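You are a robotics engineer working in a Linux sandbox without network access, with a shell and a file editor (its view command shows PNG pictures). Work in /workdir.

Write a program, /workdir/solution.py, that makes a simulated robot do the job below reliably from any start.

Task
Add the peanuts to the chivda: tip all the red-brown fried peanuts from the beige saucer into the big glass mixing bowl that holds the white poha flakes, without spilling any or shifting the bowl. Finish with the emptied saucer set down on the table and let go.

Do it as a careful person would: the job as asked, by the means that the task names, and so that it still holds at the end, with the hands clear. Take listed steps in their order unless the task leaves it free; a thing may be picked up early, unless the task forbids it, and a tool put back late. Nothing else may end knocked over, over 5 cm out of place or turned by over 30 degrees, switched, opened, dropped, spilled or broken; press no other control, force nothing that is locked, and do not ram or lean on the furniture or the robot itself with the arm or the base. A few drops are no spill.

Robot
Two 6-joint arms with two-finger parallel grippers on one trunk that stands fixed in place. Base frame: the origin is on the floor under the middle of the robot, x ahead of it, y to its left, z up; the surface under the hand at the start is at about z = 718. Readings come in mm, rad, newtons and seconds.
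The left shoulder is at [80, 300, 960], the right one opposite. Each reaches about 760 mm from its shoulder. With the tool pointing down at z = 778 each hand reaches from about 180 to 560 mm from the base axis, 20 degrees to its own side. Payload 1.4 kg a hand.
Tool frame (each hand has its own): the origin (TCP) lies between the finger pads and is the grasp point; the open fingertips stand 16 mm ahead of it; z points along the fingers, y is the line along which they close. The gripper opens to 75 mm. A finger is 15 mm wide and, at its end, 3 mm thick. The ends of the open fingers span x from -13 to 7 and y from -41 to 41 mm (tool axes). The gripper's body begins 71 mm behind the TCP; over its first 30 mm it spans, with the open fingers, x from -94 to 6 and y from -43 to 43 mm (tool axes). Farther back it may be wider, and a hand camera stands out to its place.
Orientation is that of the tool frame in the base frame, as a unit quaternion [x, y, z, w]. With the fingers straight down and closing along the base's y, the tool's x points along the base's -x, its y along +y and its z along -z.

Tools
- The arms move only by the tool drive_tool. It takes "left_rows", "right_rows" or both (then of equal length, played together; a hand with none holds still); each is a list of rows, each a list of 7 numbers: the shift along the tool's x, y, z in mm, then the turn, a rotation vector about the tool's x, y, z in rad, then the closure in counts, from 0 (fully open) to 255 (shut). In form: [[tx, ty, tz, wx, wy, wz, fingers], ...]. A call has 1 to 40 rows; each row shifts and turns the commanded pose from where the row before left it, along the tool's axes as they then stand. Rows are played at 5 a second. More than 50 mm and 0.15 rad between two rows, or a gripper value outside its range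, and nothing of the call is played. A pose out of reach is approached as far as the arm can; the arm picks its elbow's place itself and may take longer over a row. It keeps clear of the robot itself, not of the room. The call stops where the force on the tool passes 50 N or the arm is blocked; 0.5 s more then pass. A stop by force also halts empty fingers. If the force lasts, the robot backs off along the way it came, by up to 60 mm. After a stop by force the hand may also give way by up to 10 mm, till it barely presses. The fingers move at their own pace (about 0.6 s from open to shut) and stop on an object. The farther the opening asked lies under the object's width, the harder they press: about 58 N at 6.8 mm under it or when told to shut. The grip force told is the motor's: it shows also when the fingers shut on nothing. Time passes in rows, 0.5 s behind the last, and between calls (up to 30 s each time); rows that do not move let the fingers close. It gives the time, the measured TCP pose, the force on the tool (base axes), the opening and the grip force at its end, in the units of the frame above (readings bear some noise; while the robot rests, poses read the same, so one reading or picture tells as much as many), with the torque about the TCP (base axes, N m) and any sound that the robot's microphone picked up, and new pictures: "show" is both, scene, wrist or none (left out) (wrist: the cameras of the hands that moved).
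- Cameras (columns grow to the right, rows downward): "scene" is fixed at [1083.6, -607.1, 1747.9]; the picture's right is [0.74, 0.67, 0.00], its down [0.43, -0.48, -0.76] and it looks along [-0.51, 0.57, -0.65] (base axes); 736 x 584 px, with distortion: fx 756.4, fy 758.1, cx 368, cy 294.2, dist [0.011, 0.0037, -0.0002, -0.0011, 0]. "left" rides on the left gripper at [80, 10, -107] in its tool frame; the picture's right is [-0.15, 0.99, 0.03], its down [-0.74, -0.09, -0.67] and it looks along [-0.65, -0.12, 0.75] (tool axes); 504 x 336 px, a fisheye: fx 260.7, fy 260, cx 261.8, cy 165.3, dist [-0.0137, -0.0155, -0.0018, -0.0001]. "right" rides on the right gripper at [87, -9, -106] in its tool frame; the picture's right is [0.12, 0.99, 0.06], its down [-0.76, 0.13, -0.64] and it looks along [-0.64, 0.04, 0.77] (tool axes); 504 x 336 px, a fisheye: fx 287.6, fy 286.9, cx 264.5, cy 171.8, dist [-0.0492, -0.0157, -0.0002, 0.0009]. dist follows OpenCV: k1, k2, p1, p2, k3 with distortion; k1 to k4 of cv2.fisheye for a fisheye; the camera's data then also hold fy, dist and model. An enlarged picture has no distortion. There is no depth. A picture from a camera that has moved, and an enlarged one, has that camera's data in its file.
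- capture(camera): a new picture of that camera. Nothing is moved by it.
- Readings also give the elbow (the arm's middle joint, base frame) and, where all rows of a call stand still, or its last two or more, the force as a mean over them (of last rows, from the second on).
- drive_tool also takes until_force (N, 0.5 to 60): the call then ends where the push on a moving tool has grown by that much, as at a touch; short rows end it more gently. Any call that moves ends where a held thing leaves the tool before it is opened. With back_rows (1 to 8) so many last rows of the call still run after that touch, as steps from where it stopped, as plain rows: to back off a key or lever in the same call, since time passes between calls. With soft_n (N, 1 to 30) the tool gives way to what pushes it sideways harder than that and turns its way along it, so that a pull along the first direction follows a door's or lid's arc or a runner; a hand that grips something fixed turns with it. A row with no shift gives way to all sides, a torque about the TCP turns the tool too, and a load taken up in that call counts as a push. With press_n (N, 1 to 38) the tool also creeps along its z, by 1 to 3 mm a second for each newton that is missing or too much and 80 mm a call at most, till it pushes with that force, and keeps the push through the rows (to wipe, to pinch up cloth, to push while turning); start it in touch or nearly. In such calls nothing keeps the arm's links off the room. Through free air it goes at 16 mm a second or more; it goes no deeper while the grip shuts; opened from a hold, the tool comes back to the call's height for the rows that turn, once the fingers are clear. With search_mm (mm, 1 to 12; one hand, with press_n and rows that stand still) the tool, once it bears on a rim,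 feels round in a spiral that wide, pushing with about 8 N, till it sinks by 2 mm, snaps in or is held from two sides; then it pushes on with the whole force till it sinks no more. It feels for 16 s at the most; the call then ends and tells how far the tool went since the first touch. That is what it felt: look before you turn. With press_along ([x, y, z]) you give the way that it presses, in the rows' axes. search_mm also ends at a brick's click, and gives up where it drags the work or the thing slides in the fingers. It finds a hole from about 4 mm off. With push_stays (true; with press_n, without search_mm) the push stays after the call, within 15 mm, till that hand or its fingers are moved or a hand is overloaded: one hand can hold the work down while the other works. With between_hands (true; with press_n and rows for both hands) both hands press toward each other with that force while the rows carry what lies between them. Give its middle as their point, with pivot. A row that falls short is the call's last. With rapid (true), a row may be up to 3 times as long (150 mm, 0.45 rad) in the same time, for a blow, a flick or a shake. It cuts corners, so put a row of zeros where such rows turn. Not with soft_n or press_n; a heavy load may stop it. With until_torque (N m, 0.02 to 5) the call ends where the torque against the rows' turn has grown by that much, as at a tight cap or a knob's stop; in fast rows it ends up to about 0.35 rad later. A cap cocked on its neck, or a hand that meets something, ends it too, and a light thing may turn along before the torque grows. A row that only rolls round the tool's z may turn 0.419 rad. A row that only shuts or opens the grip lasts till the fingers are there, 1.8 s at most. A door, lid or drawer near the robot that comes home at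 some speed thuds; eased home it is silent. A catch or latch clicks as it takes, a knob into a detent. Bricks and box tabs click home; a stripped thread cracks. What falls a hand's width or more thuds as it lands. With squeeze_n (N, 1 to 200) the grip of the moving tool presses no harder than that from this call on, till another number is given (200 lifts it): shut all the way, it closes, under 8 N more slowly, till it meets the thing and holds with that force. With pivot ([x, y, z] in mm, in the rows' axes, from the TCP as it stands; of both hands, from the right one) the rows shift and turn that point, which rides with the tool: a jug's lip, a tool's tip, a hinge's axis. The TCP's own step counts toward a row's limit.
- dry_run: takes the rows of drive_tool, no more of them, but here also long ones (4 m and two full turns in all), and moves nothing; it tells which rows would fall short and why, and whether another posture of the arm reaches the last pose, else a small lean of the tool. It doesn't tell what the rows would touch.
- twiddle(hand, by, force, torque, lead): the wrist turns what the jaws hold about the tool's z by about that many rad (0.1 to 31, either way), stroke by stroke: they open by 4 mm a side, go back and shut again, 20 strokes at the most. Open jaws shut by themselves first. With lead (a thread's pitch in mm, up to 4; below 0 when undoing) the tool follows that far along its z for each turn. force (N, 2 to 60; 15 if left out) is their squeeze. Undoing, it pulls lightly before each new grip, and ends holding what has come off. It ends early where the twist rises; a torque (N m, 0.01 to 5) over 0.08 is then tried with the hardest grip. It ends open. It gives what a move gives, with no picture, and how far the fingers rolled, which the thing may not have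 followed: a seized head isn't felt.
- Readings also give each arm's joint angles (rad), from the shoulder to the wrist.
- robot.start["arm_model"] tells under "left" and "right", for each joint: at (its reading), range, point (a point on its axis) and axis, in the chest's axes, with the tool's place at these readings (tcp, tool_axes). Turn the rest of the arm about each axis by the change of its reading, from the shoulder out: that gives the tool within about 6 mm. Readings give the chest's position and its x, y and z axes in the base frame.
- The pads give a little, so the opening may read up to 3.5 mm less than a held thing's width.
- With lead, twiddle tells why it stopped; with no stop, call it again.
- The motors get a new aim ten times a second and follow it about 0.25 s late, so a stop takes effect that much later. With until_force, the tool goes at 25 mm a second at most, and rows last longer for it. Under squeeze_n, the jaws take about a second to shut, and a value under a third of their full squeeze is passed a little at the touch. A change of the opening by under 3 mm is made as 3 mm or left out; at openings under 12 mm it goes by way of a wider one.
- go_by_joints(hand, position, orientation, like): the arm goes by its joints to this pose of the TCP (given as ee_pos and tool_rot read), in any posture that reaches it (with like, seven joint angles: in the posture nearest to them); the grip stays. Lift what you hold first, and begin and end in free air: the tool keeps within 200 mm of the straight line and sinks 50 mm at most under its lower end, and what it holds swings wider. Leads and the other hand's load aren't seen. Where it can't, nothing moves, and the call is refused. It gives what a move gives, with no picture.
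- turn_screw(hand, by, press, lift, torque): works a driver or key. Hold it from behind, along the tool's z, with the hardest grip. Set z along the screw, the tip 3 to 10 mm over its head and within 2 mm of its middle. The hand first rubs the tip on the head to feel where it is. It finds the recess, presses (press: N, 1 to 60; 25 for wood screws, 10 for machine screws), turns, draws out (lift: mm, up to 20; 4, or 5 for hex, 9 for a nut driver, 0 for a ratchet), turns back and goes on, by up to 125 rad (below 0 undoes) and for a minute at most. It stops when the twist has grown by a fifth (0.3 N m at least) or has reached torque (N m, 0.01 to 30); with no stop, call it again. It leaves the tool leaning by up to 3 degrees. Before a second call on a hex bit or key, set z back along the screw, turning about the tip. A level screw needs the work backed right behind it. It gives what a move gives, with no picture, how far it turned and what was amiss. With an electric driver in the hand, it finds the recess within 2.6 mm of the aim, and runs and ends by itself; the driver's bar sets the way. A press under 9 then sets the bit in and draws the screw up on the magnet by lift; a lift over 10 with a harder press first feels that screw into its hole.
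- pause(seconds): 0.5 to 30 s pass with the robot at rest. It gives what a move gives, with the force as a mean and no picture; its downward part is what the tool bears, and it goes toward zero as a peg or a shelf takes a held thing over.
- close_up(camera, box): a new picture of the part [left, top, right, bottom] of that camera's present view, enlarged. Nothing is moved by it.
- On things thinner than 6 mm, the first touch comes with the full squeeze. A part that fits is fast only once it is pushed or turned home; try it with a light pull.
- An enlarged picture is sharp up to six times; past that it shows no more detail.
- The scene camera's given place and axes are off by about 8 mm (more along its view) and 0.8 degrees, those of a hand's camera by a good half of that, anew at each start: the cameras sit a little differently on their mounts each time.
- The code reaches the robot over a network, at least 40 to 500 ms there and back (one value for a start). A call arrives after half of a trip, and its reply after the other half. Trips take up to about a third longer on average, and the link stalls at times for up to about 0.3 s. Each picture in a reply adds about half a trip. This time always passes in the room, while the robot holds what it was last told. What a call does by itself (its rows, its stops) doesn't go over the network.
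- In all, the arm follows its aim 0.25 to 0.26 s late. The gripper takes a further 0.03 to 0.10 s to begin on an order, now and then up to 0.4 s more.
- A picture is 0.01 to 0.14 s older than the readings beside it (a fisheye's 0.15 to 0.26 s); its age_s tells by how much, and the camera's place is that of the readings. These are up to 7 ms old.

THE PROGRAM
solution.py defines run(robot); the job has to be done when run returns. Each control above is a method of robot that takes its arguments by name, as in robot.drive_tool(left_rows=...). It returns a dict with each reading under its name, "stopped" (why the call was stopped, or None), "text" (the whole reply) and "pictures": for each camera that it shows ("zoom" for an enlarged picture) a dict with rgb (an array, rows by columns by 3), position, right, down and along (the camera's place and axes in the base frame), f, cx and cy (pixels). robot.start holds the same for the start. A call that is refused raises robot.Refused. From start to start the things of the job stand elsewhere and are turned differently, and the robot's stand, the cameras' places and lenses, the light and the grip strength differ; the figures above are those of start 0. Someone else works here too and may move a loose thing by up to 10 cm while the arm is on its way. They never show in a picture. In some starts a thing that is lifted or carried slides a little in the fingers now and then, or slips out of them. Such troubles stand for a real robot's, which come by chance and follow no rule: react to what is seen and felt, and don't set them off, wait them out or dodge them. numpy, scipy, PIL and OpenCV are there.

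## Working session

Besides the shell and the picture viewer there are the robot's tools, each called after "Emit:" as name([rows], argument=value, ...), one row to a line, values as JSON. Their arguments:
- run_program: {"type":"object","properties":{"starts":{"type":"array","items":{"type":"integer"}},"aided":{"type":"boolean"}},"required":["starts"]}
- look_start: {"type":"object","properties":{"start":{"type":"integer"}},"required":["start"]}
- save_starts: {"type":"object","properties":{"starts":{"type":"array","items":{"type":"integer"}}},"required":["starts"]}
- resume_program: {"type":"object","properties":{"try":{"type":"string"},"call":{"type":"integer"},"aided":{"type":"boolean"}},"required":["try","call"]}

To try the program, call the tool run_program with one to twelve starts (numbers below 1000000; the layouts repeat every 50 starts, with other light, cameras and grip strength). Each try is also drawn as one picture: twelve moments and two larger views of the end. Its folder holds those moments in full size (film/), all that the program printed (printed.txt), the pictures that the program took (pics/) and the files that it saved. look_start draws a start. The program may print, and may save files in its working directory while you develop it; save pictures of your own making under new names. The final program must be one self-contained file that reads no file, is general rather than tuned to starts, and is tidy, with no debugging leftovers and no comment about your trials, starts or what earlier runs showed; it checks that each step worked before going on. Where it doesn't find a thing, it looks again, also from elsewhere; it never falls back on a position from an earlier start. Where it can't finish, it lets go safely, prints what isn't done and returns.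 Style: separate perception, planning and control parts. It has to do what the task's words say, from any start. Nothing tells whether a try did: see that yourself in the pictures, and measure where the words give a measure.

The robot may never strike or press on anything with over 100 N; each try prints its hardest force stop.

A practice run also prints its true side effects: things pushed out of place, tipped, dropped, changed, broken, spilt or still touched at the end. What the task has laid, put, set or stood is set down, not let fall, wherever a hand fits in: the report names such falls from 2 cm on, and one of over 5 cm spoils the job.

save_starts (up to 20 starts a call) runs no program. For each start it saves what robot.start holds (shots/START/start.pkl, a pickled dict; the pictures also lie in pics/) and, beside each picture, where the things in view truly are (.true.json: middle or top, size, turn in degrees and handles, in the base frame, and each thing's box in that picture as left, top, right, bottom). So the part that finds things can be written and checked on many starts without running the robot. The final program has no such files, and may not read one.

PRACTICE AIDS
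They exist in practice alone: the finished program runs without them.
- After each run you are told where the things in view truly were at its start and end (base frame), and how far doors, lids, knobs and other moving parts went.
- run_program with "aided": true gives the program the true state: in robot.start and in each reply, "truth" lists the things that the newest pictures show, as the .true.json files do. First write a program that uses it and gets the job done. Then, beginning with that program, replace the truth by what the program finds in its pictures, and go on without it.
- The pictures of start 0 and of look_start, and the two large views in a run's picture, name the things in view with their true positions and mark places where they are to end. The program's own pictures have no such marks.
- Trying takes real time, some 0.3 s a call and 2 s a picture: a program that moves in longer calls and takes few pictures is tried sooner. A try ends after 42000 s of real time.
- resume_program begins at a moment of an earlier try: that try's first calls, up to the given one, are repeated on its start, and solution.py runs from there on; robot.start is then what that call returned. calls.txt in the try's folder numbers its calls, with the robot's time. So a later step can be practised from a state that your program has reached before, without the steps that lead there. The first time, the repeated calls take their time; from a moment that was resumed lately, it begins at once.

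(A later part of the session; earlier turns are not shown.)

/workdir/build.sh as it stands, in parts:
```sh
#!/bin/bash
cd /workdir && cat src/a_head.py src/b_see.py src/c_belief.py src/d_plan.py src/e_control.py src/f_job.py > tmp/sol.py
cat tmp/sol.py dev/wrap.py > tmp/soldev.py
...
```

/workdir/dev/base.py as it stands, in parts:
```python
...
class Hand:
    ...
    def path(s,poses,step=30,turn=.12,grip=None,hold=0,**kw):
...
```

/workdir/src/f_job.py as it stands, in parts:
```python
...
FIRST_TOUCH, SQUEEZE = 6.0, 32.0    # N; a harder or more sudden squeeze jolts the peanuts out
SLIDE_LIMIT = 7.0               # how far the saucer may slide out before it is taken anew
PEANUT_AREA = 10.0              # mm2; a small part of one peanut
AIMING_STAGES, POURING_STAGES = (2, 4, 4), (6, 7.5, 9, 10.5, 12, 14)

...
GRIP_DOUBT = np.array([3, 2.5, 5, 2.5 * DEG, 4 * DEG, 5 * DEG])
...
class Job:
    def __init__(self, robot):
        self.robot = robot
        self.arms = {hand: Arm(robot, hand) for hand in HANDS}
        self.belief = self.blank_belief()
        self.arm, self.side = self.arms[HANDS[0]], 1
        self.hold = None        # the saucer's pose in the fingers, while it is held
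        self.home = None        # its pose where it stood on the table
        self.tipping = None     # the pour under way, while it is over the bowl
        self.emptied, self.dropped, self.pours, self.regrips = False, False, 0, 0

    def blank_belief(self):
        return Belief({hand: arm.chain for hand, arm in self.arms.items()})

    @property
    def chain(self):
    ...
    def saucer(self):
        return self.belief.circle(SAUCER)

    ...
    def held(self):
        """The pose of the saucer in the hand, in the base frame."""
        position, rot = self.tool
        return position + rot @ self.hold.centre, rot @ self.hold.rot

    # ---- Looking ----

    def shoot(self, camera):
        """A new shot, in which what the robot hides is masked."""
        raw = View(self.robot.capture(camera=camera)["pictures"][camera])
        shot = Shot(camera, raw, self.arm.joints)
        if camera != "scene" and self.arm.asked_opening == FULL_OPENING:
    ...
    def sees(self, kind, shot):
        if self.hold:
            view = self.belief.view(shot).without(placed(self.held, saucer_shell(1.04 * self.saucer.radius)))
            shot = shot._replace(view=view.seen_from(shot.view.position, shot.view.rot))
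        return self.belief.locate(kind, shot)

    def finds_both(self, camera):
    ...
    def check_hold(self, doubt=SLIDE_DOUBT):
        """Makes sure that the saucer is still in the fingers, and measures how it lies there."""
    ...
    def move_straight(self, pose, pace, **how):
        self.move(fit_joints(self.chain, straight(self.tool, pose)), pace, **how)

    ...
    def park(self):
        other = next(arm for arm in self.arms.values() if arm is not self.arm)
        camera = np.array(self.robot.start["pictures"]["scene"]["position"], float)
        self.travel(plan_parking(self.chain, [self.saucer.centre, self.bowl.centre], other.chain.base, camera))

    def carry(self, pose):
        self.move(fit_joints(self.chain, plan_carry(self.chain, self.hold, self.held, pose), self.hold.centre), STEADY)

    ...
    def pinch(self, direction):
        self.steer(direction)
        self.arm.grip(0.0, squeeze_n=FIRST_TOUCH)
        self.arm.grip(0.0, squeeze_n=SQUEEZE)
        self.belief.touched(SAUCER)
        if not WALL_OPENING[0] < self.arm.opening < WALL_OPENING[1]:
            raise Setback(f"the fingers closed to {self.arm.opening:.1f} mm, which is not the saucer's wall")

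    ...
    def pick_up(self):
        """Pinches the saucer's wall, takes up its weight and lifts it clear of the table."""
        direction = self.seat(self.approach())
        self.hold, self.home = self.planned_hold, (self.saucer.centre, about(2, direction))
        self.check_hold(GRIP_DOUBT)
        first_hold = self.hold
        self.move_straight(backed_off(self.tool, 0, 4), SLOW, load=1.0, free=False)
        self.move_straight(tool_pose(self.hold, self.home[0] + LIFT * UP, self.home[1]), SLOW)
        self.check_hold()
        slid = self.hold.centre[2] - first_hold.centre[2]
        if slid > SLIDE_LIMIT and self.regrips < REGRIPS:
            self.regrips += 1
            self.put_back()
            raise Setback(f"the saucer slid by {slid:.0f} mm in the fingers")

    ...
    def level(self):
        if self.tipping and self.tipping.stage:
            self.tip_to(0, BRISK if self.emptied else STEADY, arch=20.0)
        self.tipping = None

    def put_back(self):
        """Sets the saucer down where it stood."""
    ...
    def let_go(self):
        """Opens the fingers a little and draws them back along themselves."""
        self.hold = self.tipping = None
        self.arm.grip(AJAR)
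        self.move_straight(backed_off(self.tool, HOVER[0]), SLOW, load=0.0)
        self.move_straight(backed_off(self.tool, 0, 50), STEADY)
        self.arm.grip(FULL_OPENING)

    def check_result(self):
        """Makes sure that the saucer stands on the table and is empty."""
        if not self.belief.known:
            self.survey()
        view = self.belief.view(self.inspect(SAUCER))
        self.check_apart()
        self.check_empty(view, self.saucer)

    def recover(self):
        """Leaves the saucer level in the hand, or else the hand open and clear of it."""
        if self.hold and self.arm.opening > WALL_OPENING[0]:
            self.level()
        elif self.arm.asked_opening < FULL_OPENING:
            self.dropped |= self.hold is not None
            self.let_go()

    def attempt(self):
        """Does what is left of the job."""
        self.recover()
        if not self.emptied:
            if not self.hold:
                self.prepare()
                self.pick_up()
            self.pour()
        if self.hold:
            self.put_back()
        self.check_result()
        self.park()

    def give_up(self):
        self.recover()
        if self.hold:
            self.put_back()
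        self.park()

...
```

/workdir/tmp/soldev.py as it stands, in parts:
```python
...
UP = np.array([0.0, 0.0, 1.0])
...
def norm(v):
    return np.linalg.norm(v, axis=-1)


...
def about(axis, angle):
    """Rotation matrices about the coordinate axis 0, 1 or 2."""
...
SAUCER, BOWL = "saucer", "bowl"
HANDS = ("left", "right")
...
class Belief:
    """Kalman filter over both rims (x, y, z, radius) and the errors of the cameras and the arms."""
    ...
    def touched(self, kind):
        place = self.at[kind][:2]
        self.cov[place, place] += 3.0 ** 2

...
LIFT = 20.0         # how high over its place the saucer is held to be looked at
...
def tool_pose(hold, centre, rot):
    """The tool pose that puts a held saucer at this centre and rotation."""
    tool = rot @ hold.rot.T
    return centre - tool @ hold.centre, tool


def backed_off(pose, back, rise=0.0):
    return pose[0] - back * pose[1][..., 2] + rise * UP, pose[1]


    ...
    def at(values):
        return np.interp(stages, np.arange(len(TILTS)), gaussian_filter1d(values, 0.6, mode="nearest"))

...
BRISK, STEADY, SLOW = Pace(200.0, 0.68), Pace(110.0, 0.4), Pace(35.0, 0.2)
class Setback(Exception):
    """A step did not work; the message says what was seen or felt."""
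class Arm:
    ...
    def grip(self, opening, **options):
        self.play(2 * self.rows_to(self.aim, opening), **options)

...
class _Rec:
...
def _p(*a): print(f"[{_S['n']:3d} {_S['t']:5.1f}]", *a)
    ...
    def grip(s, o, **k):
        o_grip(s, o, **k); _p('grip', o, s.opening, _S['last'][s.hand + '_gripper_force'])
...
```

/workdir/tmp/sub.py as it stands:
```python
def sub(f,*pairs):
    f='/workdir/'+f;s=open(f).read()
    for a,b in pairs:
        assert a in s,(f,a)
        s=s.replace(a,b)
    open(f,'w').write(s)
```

View /workdir/runs/070_start237/film.png

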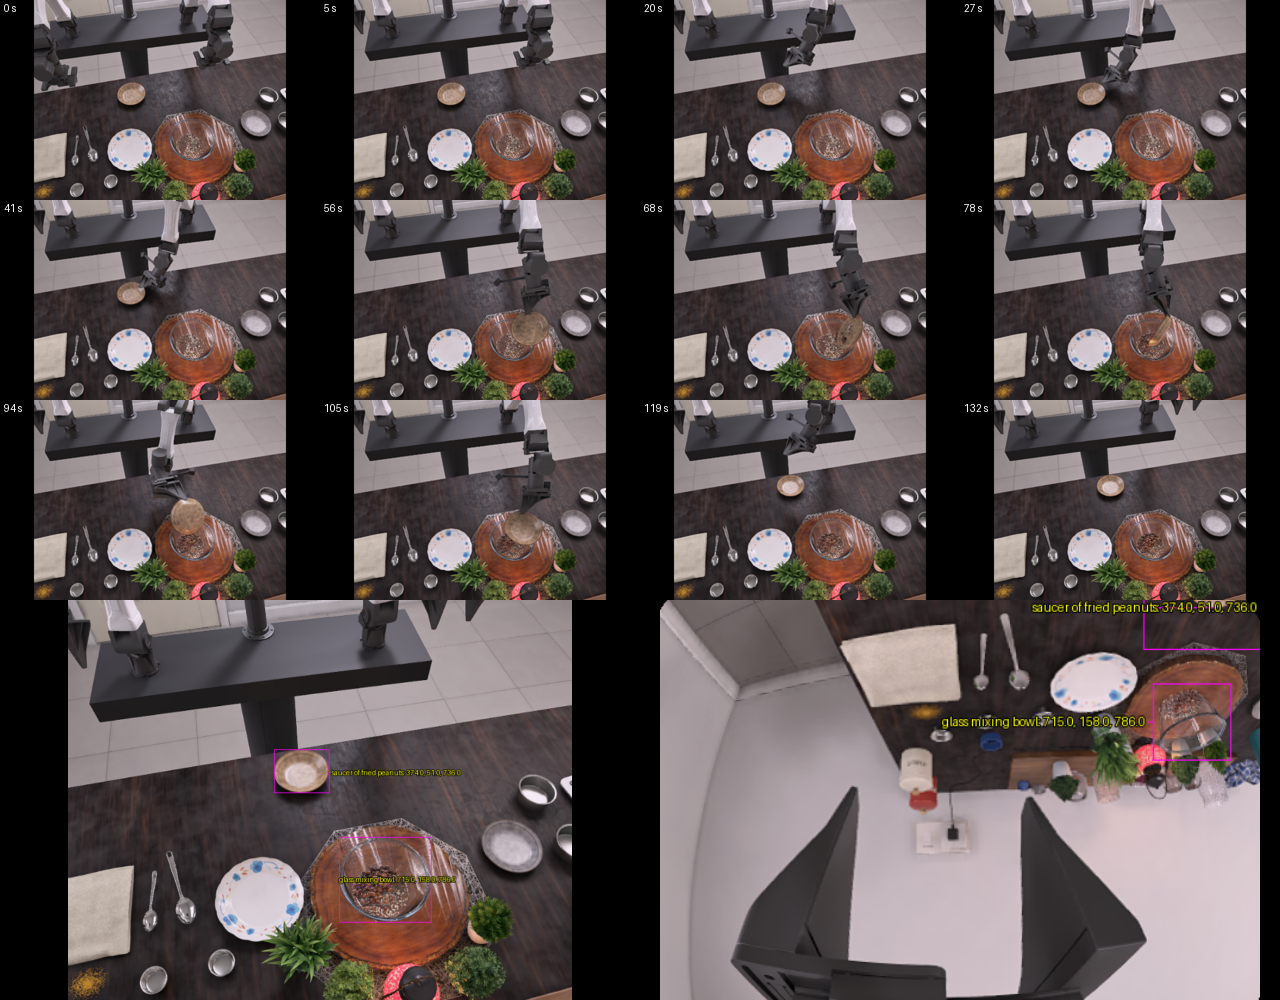

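```bash
cd /workdir && cat tmp/h1.py; cat tmp/pc.py; for s in 303 305 237 312 16; do echo "--- $s"; awk '/== approach/{p=1} p{print} /== line_up/{exit}' runs/070_start$s/printed.txt | cut -c1-150 | tail -14; done
```

```text
"""h1.py N RUN..: hand pictures from the last before the grip on"""
import sys;sys.path.insert(0,'/workdir/tmp')
from replay import *
n=int(sys.argv[1]);ims=[]
for run in sys.argv[2:]:
    L=load_log(run);k=[i for i,e in enumerate(L) if 'squeeze_n' in e[1]][0];hand=[a for a in L[k][1] if a.endswith('_rows')][0][:-5]
    js=[i for i in range(k-1,len(L)) if L[i][0]=='capture' and hand in L[i][2]['pictures']][:n]
    from sol import Rotation
    side=1 if Rotation.from_quat(L[k][2][hand+'_tool_rot']).as_matrix()[2,1]>0 else -1
    for j in js:
        im=np.ascontiguousarray(L[j][2]['pictures'][hand]['rgb'][:240,(110 if side<0 else 210):(310 if side<0 else 410),::-1])
        im=cv2.resize(im,None,fx=1.3,fy=1.3,interpolation=cv2.INTER_CUBIC);cv2.putText(im,f'{run[9:]} c{j}',(3,14),0,.5,(0,255,255),1);ims.append(im)
cv2.imwrite('/workdir/tmp/m0.png',grid(ims,n))
# pictures of a run at given calls: pc.py RUN NCOL SCALE calls...
import glob,cv2,numpy as np,sys
d='/workdir/runs/'+sys.argv[1];calls=open(d+'/calls.txt').readlines();nc=int(sys.argv[2]);s=float(sys.argv[3])
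p=[f for f in sorted(glob.glob(d+'/pics/*.png')) if '/000_' not in f];t=[]
for n in sys.argv[4:]:
    f=p[sum('capture' in l for l in calls[:int(n)])-1]
    t.append(cv2.putText(cv2.resize((255*(cv2.imread(f)/255)**.75).astype(np.uint8),(int(504*s),int(336*s)),interpolation=cv2.INTER_CUBIC),sys.argv[1][9:]+' c'+n,(2,14),0,.5,(0,255,255)))
t+=[t[0]*0]*(-len(t)%nc)
cv2.imwrite('/workdir/tmp/m0.png',np.vstack([np.hstack(t[i:i+nc]) for i in range(0,len(t),nc)]))
--- 303
[ 29  53.9] grip 0.0 5.0 28.1
[ 29  53.9] seat 5.0 step -6.8 
[ 30  55.5] grip 15.0 15.0 0.0
[ 31  55.5] sees saucer right True [ 426.3 -182.6  746. ] r 67.6  (0.83 1.00 d0 s0.1) (0.83 1.00 d60 s0.1)
[ 32  60.0] move r err [-0.9  1.   0.2] dq [ 0.2 -0.1  0.3 -0.3  0.2  0.5] q [ -8.  35. 144. -27. -35.  47.] W 2.40 f [-0.7, -0.2, -0.7] op 15.0
[ 33  60.0] sees saucer right True [ 425.9 -182.   745.8] r 67.6  (0.83 1.00 d0 s0.6) (0.83 1.00 d60 s0.2)
[ 34  63.1] grip 0.0 4.0 8.4
[ 35  64.4] grip 0.0 3.8 28.0
[ 35  64.4] seat 3.8 step 0.0 
[ 36  64.4] hold bite [-5.7  2.2] cx -5.6 rot [-2.5 -0.2 -0.2] op 3.8 tilt 2.4  
[ 37  68.3] move r err [-1.8 -0.6 -0.8] dq [-0.2  0.1 -0.2  1.  -0.1 -0.4] q [ -8.  34. 143. -24. -35.  46.] W 2.40 f [2.2, 0.0, -4.3] op 3.8
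[ 38  70.8] move r err [-3.1  0.1 -1.7] dq [-0.   0.1  0.3  0.1  0.1 -0.2] q [ -8.  28. 143. -16. -33.  45.] W 2.65 f [0.8, -0.1, -4.9] op 3.8
[ 39  70.8] hold bite [-5.7  2.2] cx -5.6 rot [-2.5 -0.2 -0.2] op 3.8 tilt 0.4  
[ 39  70.8] == line_up right 1 zero [-0.4  0.3  0.4 -2.5 -0.8 -2.5] cam [-2.6  1.9 -9.7] F [-0.1 -1.8 -3.5  4.6 -0.2 -0.8]
--- 305
[ 25  41.8] grip 0.0 4.9 30.2
[ 25  41.8] seat 4.9 step -5.6 
[ 26  43.0] grip 15.0 14.8 0.1
[ 27  43.0] sees saucer left True [ 377.1 -119.8  718.8] r 66.9  (0.76 0.92 d0 s0.1) (0.76 0.92 d60 s-0.0)
[ 28  45.1] move l err [-0.8 -0.   0.1] dq [-0.1 -0.1 -0.1  0.5 -0.1 -0.1] q [-36.  54. 109. -20.  29. -58.] W 2.40 f [-3.6, 0.8, 2.8] op 14.8
[ 29  45.1] sees saucer left True [ 377.3 -119.7  718.1] r 66.9  (0.82 0.99 d0 s0.9) (0.82 0.99 d60 s0.7)
[ 30  47.5] grip 0.0 4.6 7.1
[ 31  48.9] grip 0.0 4.1 29.0
[ 31  48.9] seat 4.1 step 0.0 
[ 32  48.9] hold bite [-4.4  1.9] cx -7.8 rot [ 2.8  1.  -1. ] op 4.1 tilt 2.9  
[ 33  52.0] move l err [ 0.5  0.7 -2.3] dq [ 0.1  0.4 -0.1 -0.3  0.1  0.3] q [-36.  54. 109. -19.  29. -57.] W 2.40 f [3.1, -2.0, -5.5] op 4.1
[ 34  54.2] move l err [ -3.4   6.1 -11. ] dq [ 0.1  1.   0.2  0.6 -0.8  0.2] q [-37.  49. 111. -13.  25. -56.] W 3.69 f [3.1, -0.8, -5.6] op 4.1
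[ 35  54.2] hold bite [-4.4  1.9] cx -7.8 rot [ 2.8  1.  -1. ] op 4.1 tilt 1.9  
[ 35  54.2] == line_up left -1 zero [ 0.3  0.2  0.9 -0.2  1.3  1.4] cam [ 5.5  5.7 -9.4] F [-0.6 -1.2  0.3 -0.5  2.   0.2]
--- 237
[ 14  28.8] move l err [2.2 0.1 1. ] dq [ 0.  -0.2 -0.2  0.3 -0.4  0.1] q [-29.  36. 135. -30.  22. -65.] W 2.40 f [-1.5, 1.5, 1.4] op 15.4
[ 15  28.8] sees saucer left True [408.2 -45.6 744.7] r 67.4  (0.87 1.00 d0 s0.2) (0.87 1.00 d60 s0.2)
[ 16  30.8] move l err [ 0.2 -0.7  0.2] dq [-0.2 -0.1 -0.1  0.1 -0.3 -0. ] q [-29.  36. 135. -30.  22. -65.] W 2.40 f [0.8, 0.1, 1.8] op 15.4
[ 17  30.8] sees saucer left True [408.1 -45.8 744.4] r 67.5  (0.82 0.97 d0 s0.5) (0.82 0.97 d60 s0.2)
[ 18  33.9] move l err [-0.1  0.3  1. ] dq [ 0.1 -0.3 -0.1  0.7  0.1  0.3] q [-31.  43. 129. -32.  21. -66.] W 2.40 f [-0.9, 2.0, 2.2] op 15.4
[ 19  33.9] sees saucer left True [408.2 -45.9 744. ] r 67.5  (0.82 1.00 d0 s0.3) (0.82 1.00 d60 s0.2)
[ 20  36.9] grip 0.0 4.4 7.0
[ 21  38.1] grip 0.0 3.9 30.2
[ 21  38.1] seat 3.9 step 0.0 
[ 22  38.1] hold bite [-3.4  0.9] cx -4.8 rot [ 2.2 -0.4  0.4] op 3.9 tilt 2.1  
[ 23  41.5] move l err [-2.2  1.3 -3.4] dq [-0.1  0.3  0.1  0.3 -0.2 -0.3] q [-31.  43. 130. -31.  20. -67.] W 2.40 f [1.4, -0.4, -4.0] op 3.9
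[ 24  43.8] move l err [-7.5  5.8 -9.8] dq [ 0.   0.8  0.3  1.5 -0.3  0.4] q [-30.  38. 129. -22.  20. -65.] W 4.02 f [-0.8, -0.4, -6.1] op 3.9
[ 25  43.8] hold bite [-3.4  0.9] cx -4.8 rot [ 2.2 -0.4  0.4] op 3.9 tilt 2.4  
[ 25  43.8] == line_up left -1 zero [ 0.2 -0.1  0.7 -2.2 -0.2 -2.3] cam [-5.1  0.2 -0.7] F [-0.1  0.1  0.2 -3.8 -1.5 -1.6]
--- 312
[ 50  65.0] grip 15.0 15.3 0.1
[ 51  65.0] sees saucer left True [ 337.6 -156.   757.9] r 68.5  (0.79 0.96 d0 s0.1) (0.79 0.96 d60 s0.1)
[ 52  66.6] move l err [ 1.   0.6 -0.4] dq [ 0.2  0.1 -0.2  0.3  0.2  0.1] q [-45.  43. 119. -25.  23. -60.] W 2.40 f [3.0, -1.7, -2.6] op 15.3
[ 53  66.6] sees saucer left True [ 337.3 -156.2  758. ] r 68.5  (0.77 0.95 d0 s0.9) (0.77 0.95 d60 s0.2)
[ 54  68.3] move l err [ 0.5  0.3 -1. ] dq [ 0.1  0.2 -0.3  0.3  0.1  0. ] q [-45.  43. 119. -25.  23. -60.] W 2.40 f [3.1, -1.3, -3.2] op 15.3
[ 55  68.3] sees saucer left True [ 337.2 -156.2  758.1] r 68.5  (0.78 0.95 d0 s0.1) (0.78 0.95 d60 s-0.0)
[ 56  70.7] grip 0.0 4.4 8.6
[ 57  71.7] grip 0.0 4.2 28.1
[ 57  71.7] seat 4.2 step 0.0 
[ 58  71.7] hold bite [-3.9  1. ] cx -4.9 rot [ 2.4  0.3 -0.3] op 4.2 tilt 2.6  
[ 59  74.8] move l err [-1.6  2.  -2.6] dq [-0.   0.1  0.1  0.5 -0.2 -0.1] q [-45.  43. 120. -25.  22. -60.] W 2.40 f [1.0, -0.7, -2.1] op 4.1
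[ 60  77.0] move l err [-1.2  1.1 -2.4] dq [-0.1  0.1  0.3 -0.  -0.5 -0.1] q [-46.  38. 119. -17.  21. -59.] W 2.62 f [-0.1, 0.3, -4.8] op 4.1
[ 61  77.0] hold bite [-3.9  1. ] cx -4.9 rot [ 2.4  0.3 -0.3] op 4.1 tilt 0.4  
[ 61  77.0] == line_up left -1 zero [ 0.2  0.1  0.3  1.  -1.  -8. ] cam [ 2.2  1.8 -1. ] F [-0.2 -3.6  0.6 -2.9  2.2 -0.9]
--- 16
[ 12  24.3] move r err [-0.4 -0.6 -0.5] dq [-0.   0.2 -0.3  0.6  0.2 -0.3] q [ -5.  18. 140.  12. -44.  27.] W 2.40 f [-2.7, 0.4, 1.7] op 15.4
[ 13  24.3] sees saucer right True [ 377.4 -100.7  743.7] r 68.9  (0.86 0.97 d0 s1.5) (0.86 0.97 d60 s0.9)
[ 14  28.6] move r err [0.8 0.4 1.8] dq [-0.  -0.2 -0.3  0.6 -0.3 -0.2] q [ -1.  31. 140.  -5. -44.  31.] W 2.40 f [-1.1, -0.6, 2.0] op 15.4
[ 15  28.6] sees saucer right True [ 377.2 -100.2  744.4] r 68.8  (0.81 0.94 d0 s1.1) (0.81 0.94 d60 s0.3)
[ 16  31.7] move r err [1.4 0.6 0.2] dq [ 0.   0.1 -0.1 -0.4 -0.2  0.2] q [  3.  37. 138. -14. -42.  37.] W 2.40 f [-1.7, -0.5, 2.0] op 15.4
[ 17  31.7] sees saucer right True [377.2 -99.7 744.1] r 68.9  (0.82 0.99 d0 s3.4) (0.82 0.99 d60 s0.5)
[ 18  34.3] grip 0.0 4.3 8.1
[ 19  35.5] grip 0.0 4.1 31.2
[ 19  35.5] seat 4.1 step 0.0 
[ 20  35.5] hold bite [0.6 1.1] cx -5.3 rot [-2.   0.8  0.8] op 4.1 tilt 2.2  
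[ 21  38.8] move r err [-2.5 -0.7 -2.5] dq [0.2 0.1 0.2 0.4 0.8 0.2] q [  3.  37. 139. -12. -41.  37.] W 2.40 f [1.7, -1.1, -4.4] op 4.1
[ 22  41.1] move r err [-3.8 -0.7 -2.2] dq [-0.   0.3  0.2  0.3  0.1 -0.3] q [  4.  32. 139.  -8. -39.  36.] W 2.72 f [1.9, -0.7, -4.7] op 4.1
[ 23  41.1] hold bite [0.6 1.1] cx -5.3 rot [-2.   0.8  0.8] op 4.1 tilt 0.7  
[ 23  41.1] == line_up right 1 zero [ 0.  -0.4  0.5 -6.9  1.8 -1.8] cam [-4.7 -1.6  4.5] F [ 1.5 -1.1 -1.5 -2.6  1.1  2.7]
```

```bash
cd /workdir && cat src/c_belief.py; grep -n "def trace_held" -A48 src/b_see.py
```

```text
Shot = namedtuple("Shot", "camera view joints")


class Belief:
    """Kalman filter over both rims (x, y, z, radius) and the errors of the cameras and the arms."""

    SCENE_ERRORS = [10.0] * 3 + [0.7 * DEG] * 3
    ARM_ERRORS = {"zero": np.array([1, 1.2, 1.5, 3, 3, 3]) * DEG, "shift": [8.0, 5.0, 5.0], "tilt": [0.8 * DEG] * 2,
                  "camera": [CAMERA_DOUBT] * 3 + [0.35 * DEG] * 3,
                  "play": np.array([0.25, 0.2, 0.25, 0.35, 0.35, 0.35]) * DEG}
    EDGE_ERROR = 3.0        # of one traced point; generous, since neighbours err alike
    GATE = 25.0

    def __init__(self, chains):
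        self.chains, self.known = chains, set()
        blocks = {SAUCER: [1e3, 1e3, 3, 2.5], BOWL: [1e3, 1e3, 9, 3], "scene": self.SCENE_ERRORS}
        blocks.update({(hand, part): sigma for hand in HANDS for part, sigma in self.ARM_ERRORS.items()})
        ends = np.cumsum([len(sigma) for sigma in blocks.values()])
        self.at = {key: np.arange(end - len(sigma), end) for (key, sigma), end in zip(blocks.items(), ends)}
        self.x, table = np.zeros(ends[-1]), np.zeros(ends[-1])
        for kind, radius in USUAL_RADIUS.items():
            self.x[self.at[kind][2:]] = USUAL_TABLE + HEIGHT[kind] * radius, radius
            table[self.at[kind][2]] = 35.0
        scale = 0.06 * self.x
        self.cov = np.diag(np.concatenate(list(blocks.values())) ** 2) + np.outer(scale, scale) + np.outer(table, table)

    def circle(self, kind, x=None):
        state = (self.x if x is None else x)[self.at[kind]]
        return Circle(state[:3], UP, state[3])

    def table(self):
        """The table's height, taken on the safe side."""
        saucer, z = self.circle(SAUCER), self.at[SAUCER][2]
        return saucer.centre[2] - HEIGHT[SAUCER] * saucer.radius + 1.5 * np.sqrt(self.cov[z, z])

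    def chain(self, hand, x=None):
        """The arm as it truly stands for given joint readings."""
        zero, play, shift, tilt = ((self.x if x is None else x)[self.at[hand, part]]
                                   for part in ("zero", "play", "shift", "tilt"))
        return self.chains[hand].corrected(zero + play, shift, tilt)

    def view(self, shot, x=None):
        """A shot's view from where its camera truly is."""
        x = self.x if x is None else x
        position, rot = shot.view.position, shot.view.rot
        if shot.camera == "scene":
            error = x[self.at["scene"]]
            return shot.view.seen_from(position + error[:3], turn(error[3:]) @ rot)
        error = x[self.at[shot.camera, "camera"]]
        read, true = self.chains[shot.camera].pose(shot.joints), self.chain(shot.camera, x).pose(shot.joints)
        return shot.view.seen_from(true[0] + true[1] @ ((position - read[0]) @ read[1] + error[:3]),
                                   true[1] @ turn(error[3:]) @ read[1].T @ rot)

    def arm_moved(self, hand, change):
        """The play in the joints is taken up anew as they turn."""
        play = self.at[hand, "play"]
        keep = np.ones(len(self.x))
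        keep[play] = 0.8 * np.exp(-norm(change) / 0.5)
        self.x, self.cov = self.x * keep, self.cov * np.outer(keep, keep)
        self.cov[play, play] += (1 - keep[play] ** 2) * self.ARM_ERRORS["play"] ** 2

    def touched(self, kind):
        place = self.at[kind][:2]
        self.cov[place, place] += 3.0 ** 2

    def calibrate(self, shot, opening):
        """Learns where a hand's camera sits from the open fingers in its picture."""
        tool = self.chains[shot.camera].pose(shot.joints)
        shift = trace_fingers(shot.view, tool, opening)
        if shift is None:
            return
        lever = FINGER_OUTLINE.mean(0) * [1, 0, 1] - (shot.view.position - tool[0]) @ tool[1]
        terms = np.zeros((3, len(self.x)))
        terms[:, self.at[shot.camera, "camera"]] = np.hstack([np.eye(3), np.cross(np.eye(3), lever).T])
        self.x, self.cov = kalman(self.x, self.cov, terms, shift - terms @ self.x, [0.6, 0.4, 1.0])

    def fused(self, kind, shot, sighting, drift):
        """(surprise, state, covariance) after a sighting, if the vessel may have moved by about drift."""
        place = self.at[kind][:2]
        keys = ["scene"] if shot.camera == "scene" else [(shot.camera, part) for part in self.ARM_ERRORS]
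        used = np.concatenate([self.at[key] for key in [kind] + keys])
        cov, x = self.cov.copy(), self.x.copy()
        cov[place, place] += drift ** 2
        if drift:
            x[place] = sighting.circle.centre[:2]
        weight = norm(sighting.circle.centre - shot.view.position) / self.EDGE_ERROR

        def misses(x, circle=None):
            view = self.view(shot, x)
            return rim_misses(sighting.rays @ view.rot.T, view.position, circle or self.circle(kind, x)) * weight

        own = misses(self.x, sighting.circle)
        for _ in range(4):
            error = misses(x)
            jacobian = np.zeros((len(error), len(x)))
            jacobian[:, used] = np.transpose([misses(x + step) - error for step in np.eye(len(x))[used] / 1e4]) * 1e4
            inverse = np.linalg.inv(jacobian @ cov @ jacobian.T + np.eye(len(error)))
            news = jacobian @ (x - self.x) - error
            gain = cov @ jacobian.T @ inverse
            x = self.x + gain @ news
        rest = np.eye(len(x)) - gain @ jacobian
        return news @ inverse @ news - own @ own, x, rest @ cov @ rest.T + gain @ gain.T

    def absorb(self, kind, shot, sightings):
        """Takes in the sighting that best fits the vessel, where it was or moved along the table, if any does."""
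        options = []
        for sighting in sightings:
            for drift in (0.0, 60.0) if kind in self.known else (60.0,):
                surprise, x, cov = self.fused(kind, shot, sighting, drift)
                reach = min(norm((self.circle(kind, x).centre - chain.base)[:2]) for chain in self.chains.values())
                if surprise < self.GATE and reach < 950:
                    options.append((surprise + 12 * bool(drift) - 30 * sighting.share * sighting.clarity ** 2, x, cov))
        if options:
            _, self.x, self.cov = min(options, key=lambda option: option[0])
            self.known.add(kind)
        return bool(options)

    @staticmethod
    def convincing(view, kind, sighting):
        if sighting.share < 0.3:
            return sighting.share > 0.16 and sighting.clarity > 0.85
        return sighting.clarity > 0.65 and likeness(view, kind, sighting.circle) > 0.15

    def locate(self, kind, shot):
        """Looks for a standing vessel in a shot. Tells whether it was seen."""
        view, guess = self.view(shot), self.circle(kind)
        lean = 0.015
        if shot.camera != "scene":
            wrist = self.at[shot.camera, "zero"][3:]
            lean = 0.03 + np.sqrt(self.cov[wrist, wrist].mean())
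            return self.absorb(kind, shot, search_rim(view, kind, guess, 1200, lean))
        sightings = [trace_rim(view, kind, circles_near(guess, lean), np.zeros(5), 9)]
        if sightings[0].clarity < 0.9 or sightings[0].share < 0.45:
            sightings += search_rim(view, kind, guess, 160, lean)
        return self.absorb(kind, shot, [s for s in sightings if self.convincing(view, kind, s)])


287:def trace_held(view, tool, hold, radius, doubt):
288-    """The saucer's pose in the fingers, where it may have shifted and turned by about doubt from the given hold."""
289-    def holds(x):
290-        swing = turn(x[..., 3:] * doubt[3:])
291-        return swing @ hold.centre + x[..., :3] * doubt[:3], swing @ hold.rot
292-
293-    def outlines(x):
294-        centre, rot = holds(x)
295-        pixels, _ = view.project(placed((placed(tool, centre), tool[1] @ rot), saucer_shell(radius, 48)))
296-        points = as_complex(pixels)
297-        rim = points[:, :48]
298-        outward = np.exp(1j * np.angle(1j * (np.roll(rim, 1, 1) - np.roll(rim, -1, 1)))).astype(np.complex64)
299-        outward *= np.sign(((rim - rim.mean(1, keepdims=True)) / outward).real)
300-        reach = np.stack([outward.real, outward.imag], -1) @ np.swapaxes(pixels, 1, 2)
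301-        return np.hstack([rim, np.take_along_axis(points, reach.argmax(-1), 1)]), np.tile(outward, 2)
302-
303-    x, new, old = fit_outline(view, outlines, 6)
304-    if new < old + 0.05:
305-        return hold
306-    centre, rot = holds(x)
307-    return hold._replace(centre=centre, rot=turn_onto(hold.rot[:, 2], rot[:, 2]) @ hold.rot)
308-
309-
310-def peanut_area(view, saucer):
311-    """Area (mm2) of the patches inside the saucer's rim that are much redder than the rest of it."""
312-    inside = (view.outline(circle_points(saucer._replace(radius=0.9 * saucer.radius))) > 0) & (view.hidden == 0)
313-    redness = np.log(cv2.GaussianBlur(view.rgb, (0, 0), 1.2) + 12) @ [1, -1.5, 0.5]
314-    patches = (inside & (redness > np.percentile(redness[inside], 30) + 0.12)).astype(np.uint8)
315-    patches = cv2.morphologyEx(patches, cv2.MORPH_OPEN, np.ones((5, 5), np.uint8))
316-    return patches.sum() * (norm(saucer.centre - view.position) / view.focal[0]) ** 2
317-
318-
```

```bash
cd /workdir && cat > tmp/pc2.py <<'E'
# pc2.py NCOL SCALE run:call ...
import glob,cv2,numpy as np,sys
nc=int(sys.argv[1]);s=float(sys.argv[2]);t=[]
for a in sys.argv[3:]:
    r,n=a.split(':');d='/workdir/runs/'+r;calls=open(d+'/calls.txt').readlines()
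    p=[f for f in sorted(glob.glob(d+'/pics/*.png')) if '/000_' not in f]
    f=p[sum('capture' in l for l in calls[:int(n)])-1]
    t.append(cv2.putText(cv2.resize((255*(cv2.imread(f)/255)**.75).astype(np.uint8),(int(504*s),int(336*s)),interpolation=cv2.INTER_CUBIC),r[9:]+' c'+n,(2,14),0,.5,(0,255,255)))
t+=[t[0]*0]*(-len(t)%nc)
cv2.imwrite('/workdir/tmp/m0.png',np.vstack([np.hstack(t[i:i+nc]) for i in range(0,len(t),nc)]))
E
python3 tmp/pc2.py 2 1.2 070_start303:33 070_start303:36 070_start16:17 070_start16:20 070_start237:19 070_start237:22
```

```text
(no output)
```

View /workdir/tmp/m0.png

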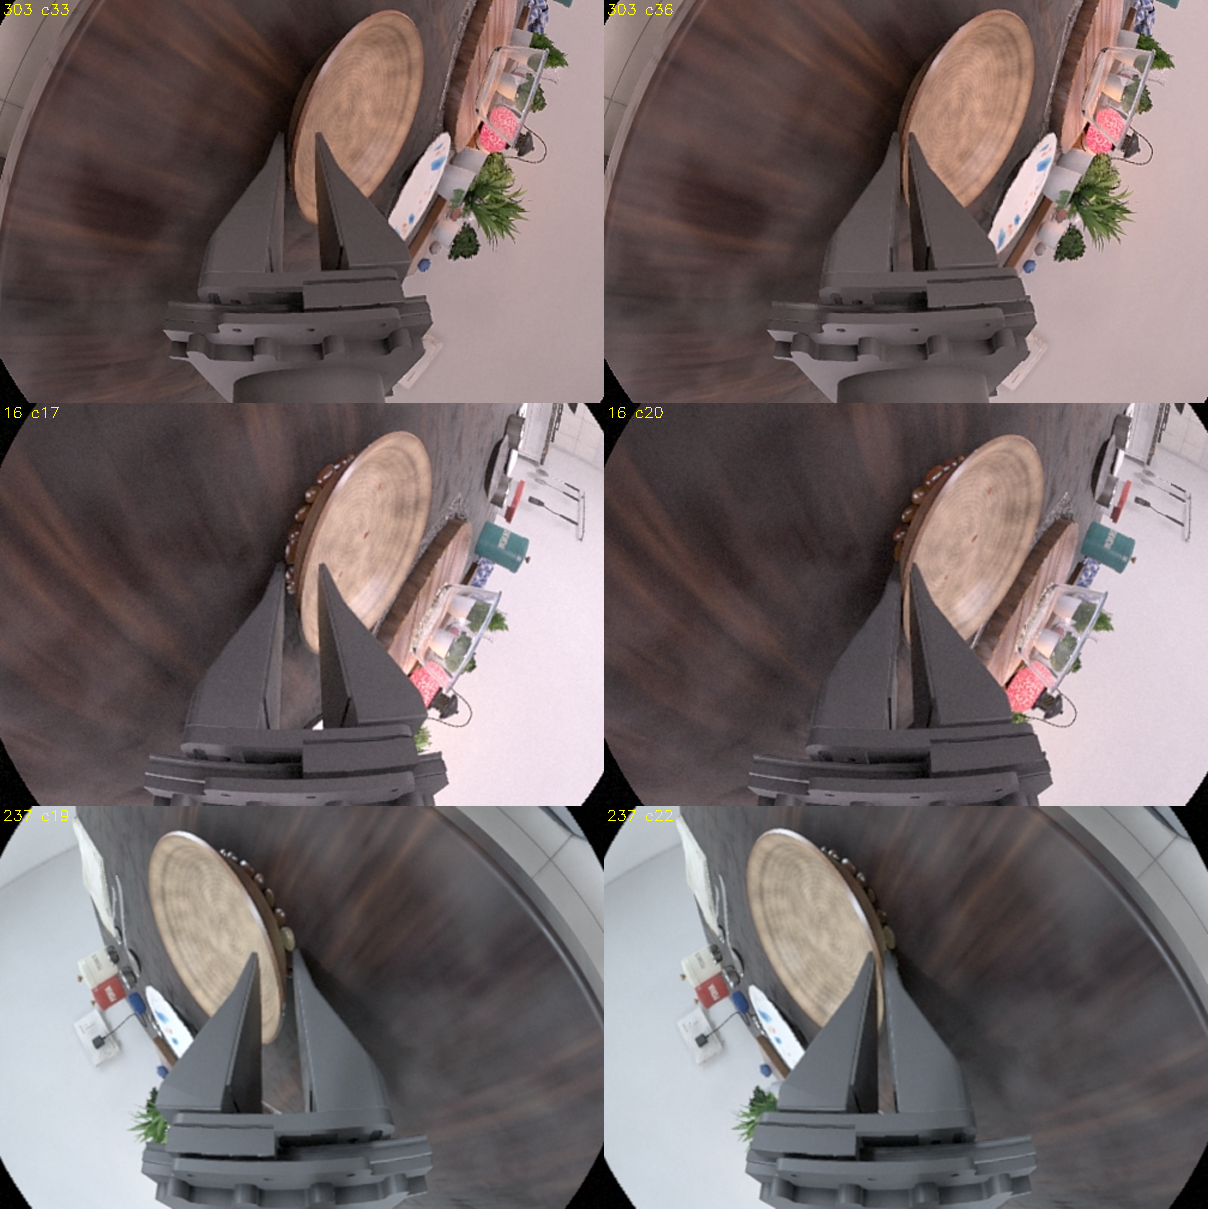

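```bash
cd /workdir && cp -r src src_070 && python3 - <<'E'
import sys; sys.path.insert(0,'tmp')
from sub import sub
sub('src/c_belief.py',
('''    def touched(self, kind):
        place = self.at[kind][:2]
        self.cov[place, place] += 3.0 ** 2
''','''    def disturbed(self, kind, sideways, upward=0.0):
        """A vessel may have been shifted by about so much."""
        place = self.at[kind][:3]
        self.cov[place, place] += np.square([sideways, sideways, upward])
'''))
sub('src/f_job.py',
('self.belief.touched(SAUCER)','self.belief.disturbed(SAUCER, 3.0)'),
('''SLIDE_LIMIT = 7.0               # how far the saucer may slide out before it is taken anew
''','''SLIDE_LIMIT = 7.0               # how far the saucer may slide out before it is taken anew
STRAY_LIMIT = 50.0              # how far from its place a fallen saucer may be left
'''),
('''        self.belief = self.blank_belief()
        self.arm, self.side = self.arms[HANDS[0]], 1
        self.hold = None        # the saucer's pose in the fingers, while it is held
        self.home = None        # its pose where it stood on the table
        self.tipping = None     # the pour under way, while it is over the bowl
        self.emptied, self.dropped, self.pours, self.regrips = False, False, 0, 0

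    def blank_belief(self):
        return Belief({hand: arm.chain for hand, arm in self.arms.items()})
''','''        self.arm, self.side = self.arms[HANDS[0]], 1
        self.hold = None        # the saucer's pose in the fingers, while it is held
        self.tipping = None     # the pour under way, while it is over the bowl
        self.emptied, self.dropped, self.pours, self.regrips = False, False, 0, 0
        self.forget_places()

    def forget_places(self):
        self.belief = Belief({hand: arm.chain for hand, arm in self.arms.items()})
        self.home = None        # the saucer's pose where it stood on the table
'''),
('''        self.belief = self.blank_belief()
        raise Setback(f"the {missing}''','''        self.forget_places()
        raise Setback(f"the {missing}'''),
('''        self.belief = self.blank_belief()
        raise Setback(f"the hand's''','''        self.forget_places()
        raise Setback(f"the hand's'''),
('''        return position + rot @ self.hold.centre, rot @ self.hold.rot

''','''        return position + rot @ self.hold.centre, rot @ self.hold.rot

    @property
    def astray(self):
        """Whether the saucer has fallen and come down away from its place."""
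        return self.dropped and self.home is not None and norm(self.saucer.centre - self.home[0]) > STRAY_LIMIT

'''),
('''        self.hold, self.home = self.planned_hold, (self.saucer.centre, about(2, direction))
        self.check_hold(GRIP_DOUBT)
''','''        self.hold, centre, rot = self.planned_hold, self.saucer.centre, about(2, direction)
        if not self.emptied:
            self.home = centre, rot
        self.check_hold(GRIP_DOUBT)
'''),
('tool_pose(self.hold, self.home[0] + LIFT * UP, self.home[1])','tool_pose(self.hold, centre + LIFT * UP, rot)'),
('''            self.dropped |= self.hold is not None
            self.let_go()
''','''            if self.hold:
                self.dropped = True
                self.belief.disturbed(SAUCER, 20.0, 10.0)
            self.let_go()
'''),
('''        self.check_result()
        self.park()

    def give_up''','''        self.check_result()
        if self.astray:
            self.pick_up()
            self.put_back()
            self.check_result()
        self.park()

    def give_up'''))
E
./build.sh
cat > dev/harness.py <<'E'

# harness: wrong beliefs stand in for moved things; a release over the board stands in for a fall
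_H = set()
def _once(k):
    r = k not in _H; _H.add(k); return r
_o_ap, _o_lu, _o_pb, _o_run = Job.approach, Job.line_up, Job.put_back, run
def _ap(s):
    if _once('a'): s.belief.x = s.belief.x.copy(); s.belief.x[s.belief.at[SAUCER][:2]] += [30, -85 if s.saucer.centre[1] > -100 else 85]; _p('HARNESS saucer')
    return _o_ap(s)
def _lu(s):
    if _once('b'): s.belief.x = s.belief.x.copy(); s.belief.x[s.belief.at[BOWL][:2]] += [-75, 50 * s.side]; _p('HARNESS bowl')
    return _o_lu(s)
def _pb(s):
    if s.emptied and _once('c'):
        s.level(); c, r = s.held; b = s.bowl
        p = b.centre + np.array([-1, 0, 0]) * (b.radius + s.saucer.radius + 6); p[2] = s.home[0][2] + 36
        s.carry((np.r_[p[:2], c[2]], r)); s.carry((p, r)); _p('HARNESS drop')
        s.arm.grip(25); s.move_straight(backed_off(s.tool, 30, 20), SLOW, load=0.0); s.arm.grip(0); raise Setback('harness drop')
    return _o_pb(s)
Job.approach, Job.line_up = _ap, _lu
if False: Job.put_back = _pb
def run(robot):
    _H.clear(); _o_run(robot)
E
cat tmp/soldev.py dev/harness.py > solution.py
```

```text
(no output)
```

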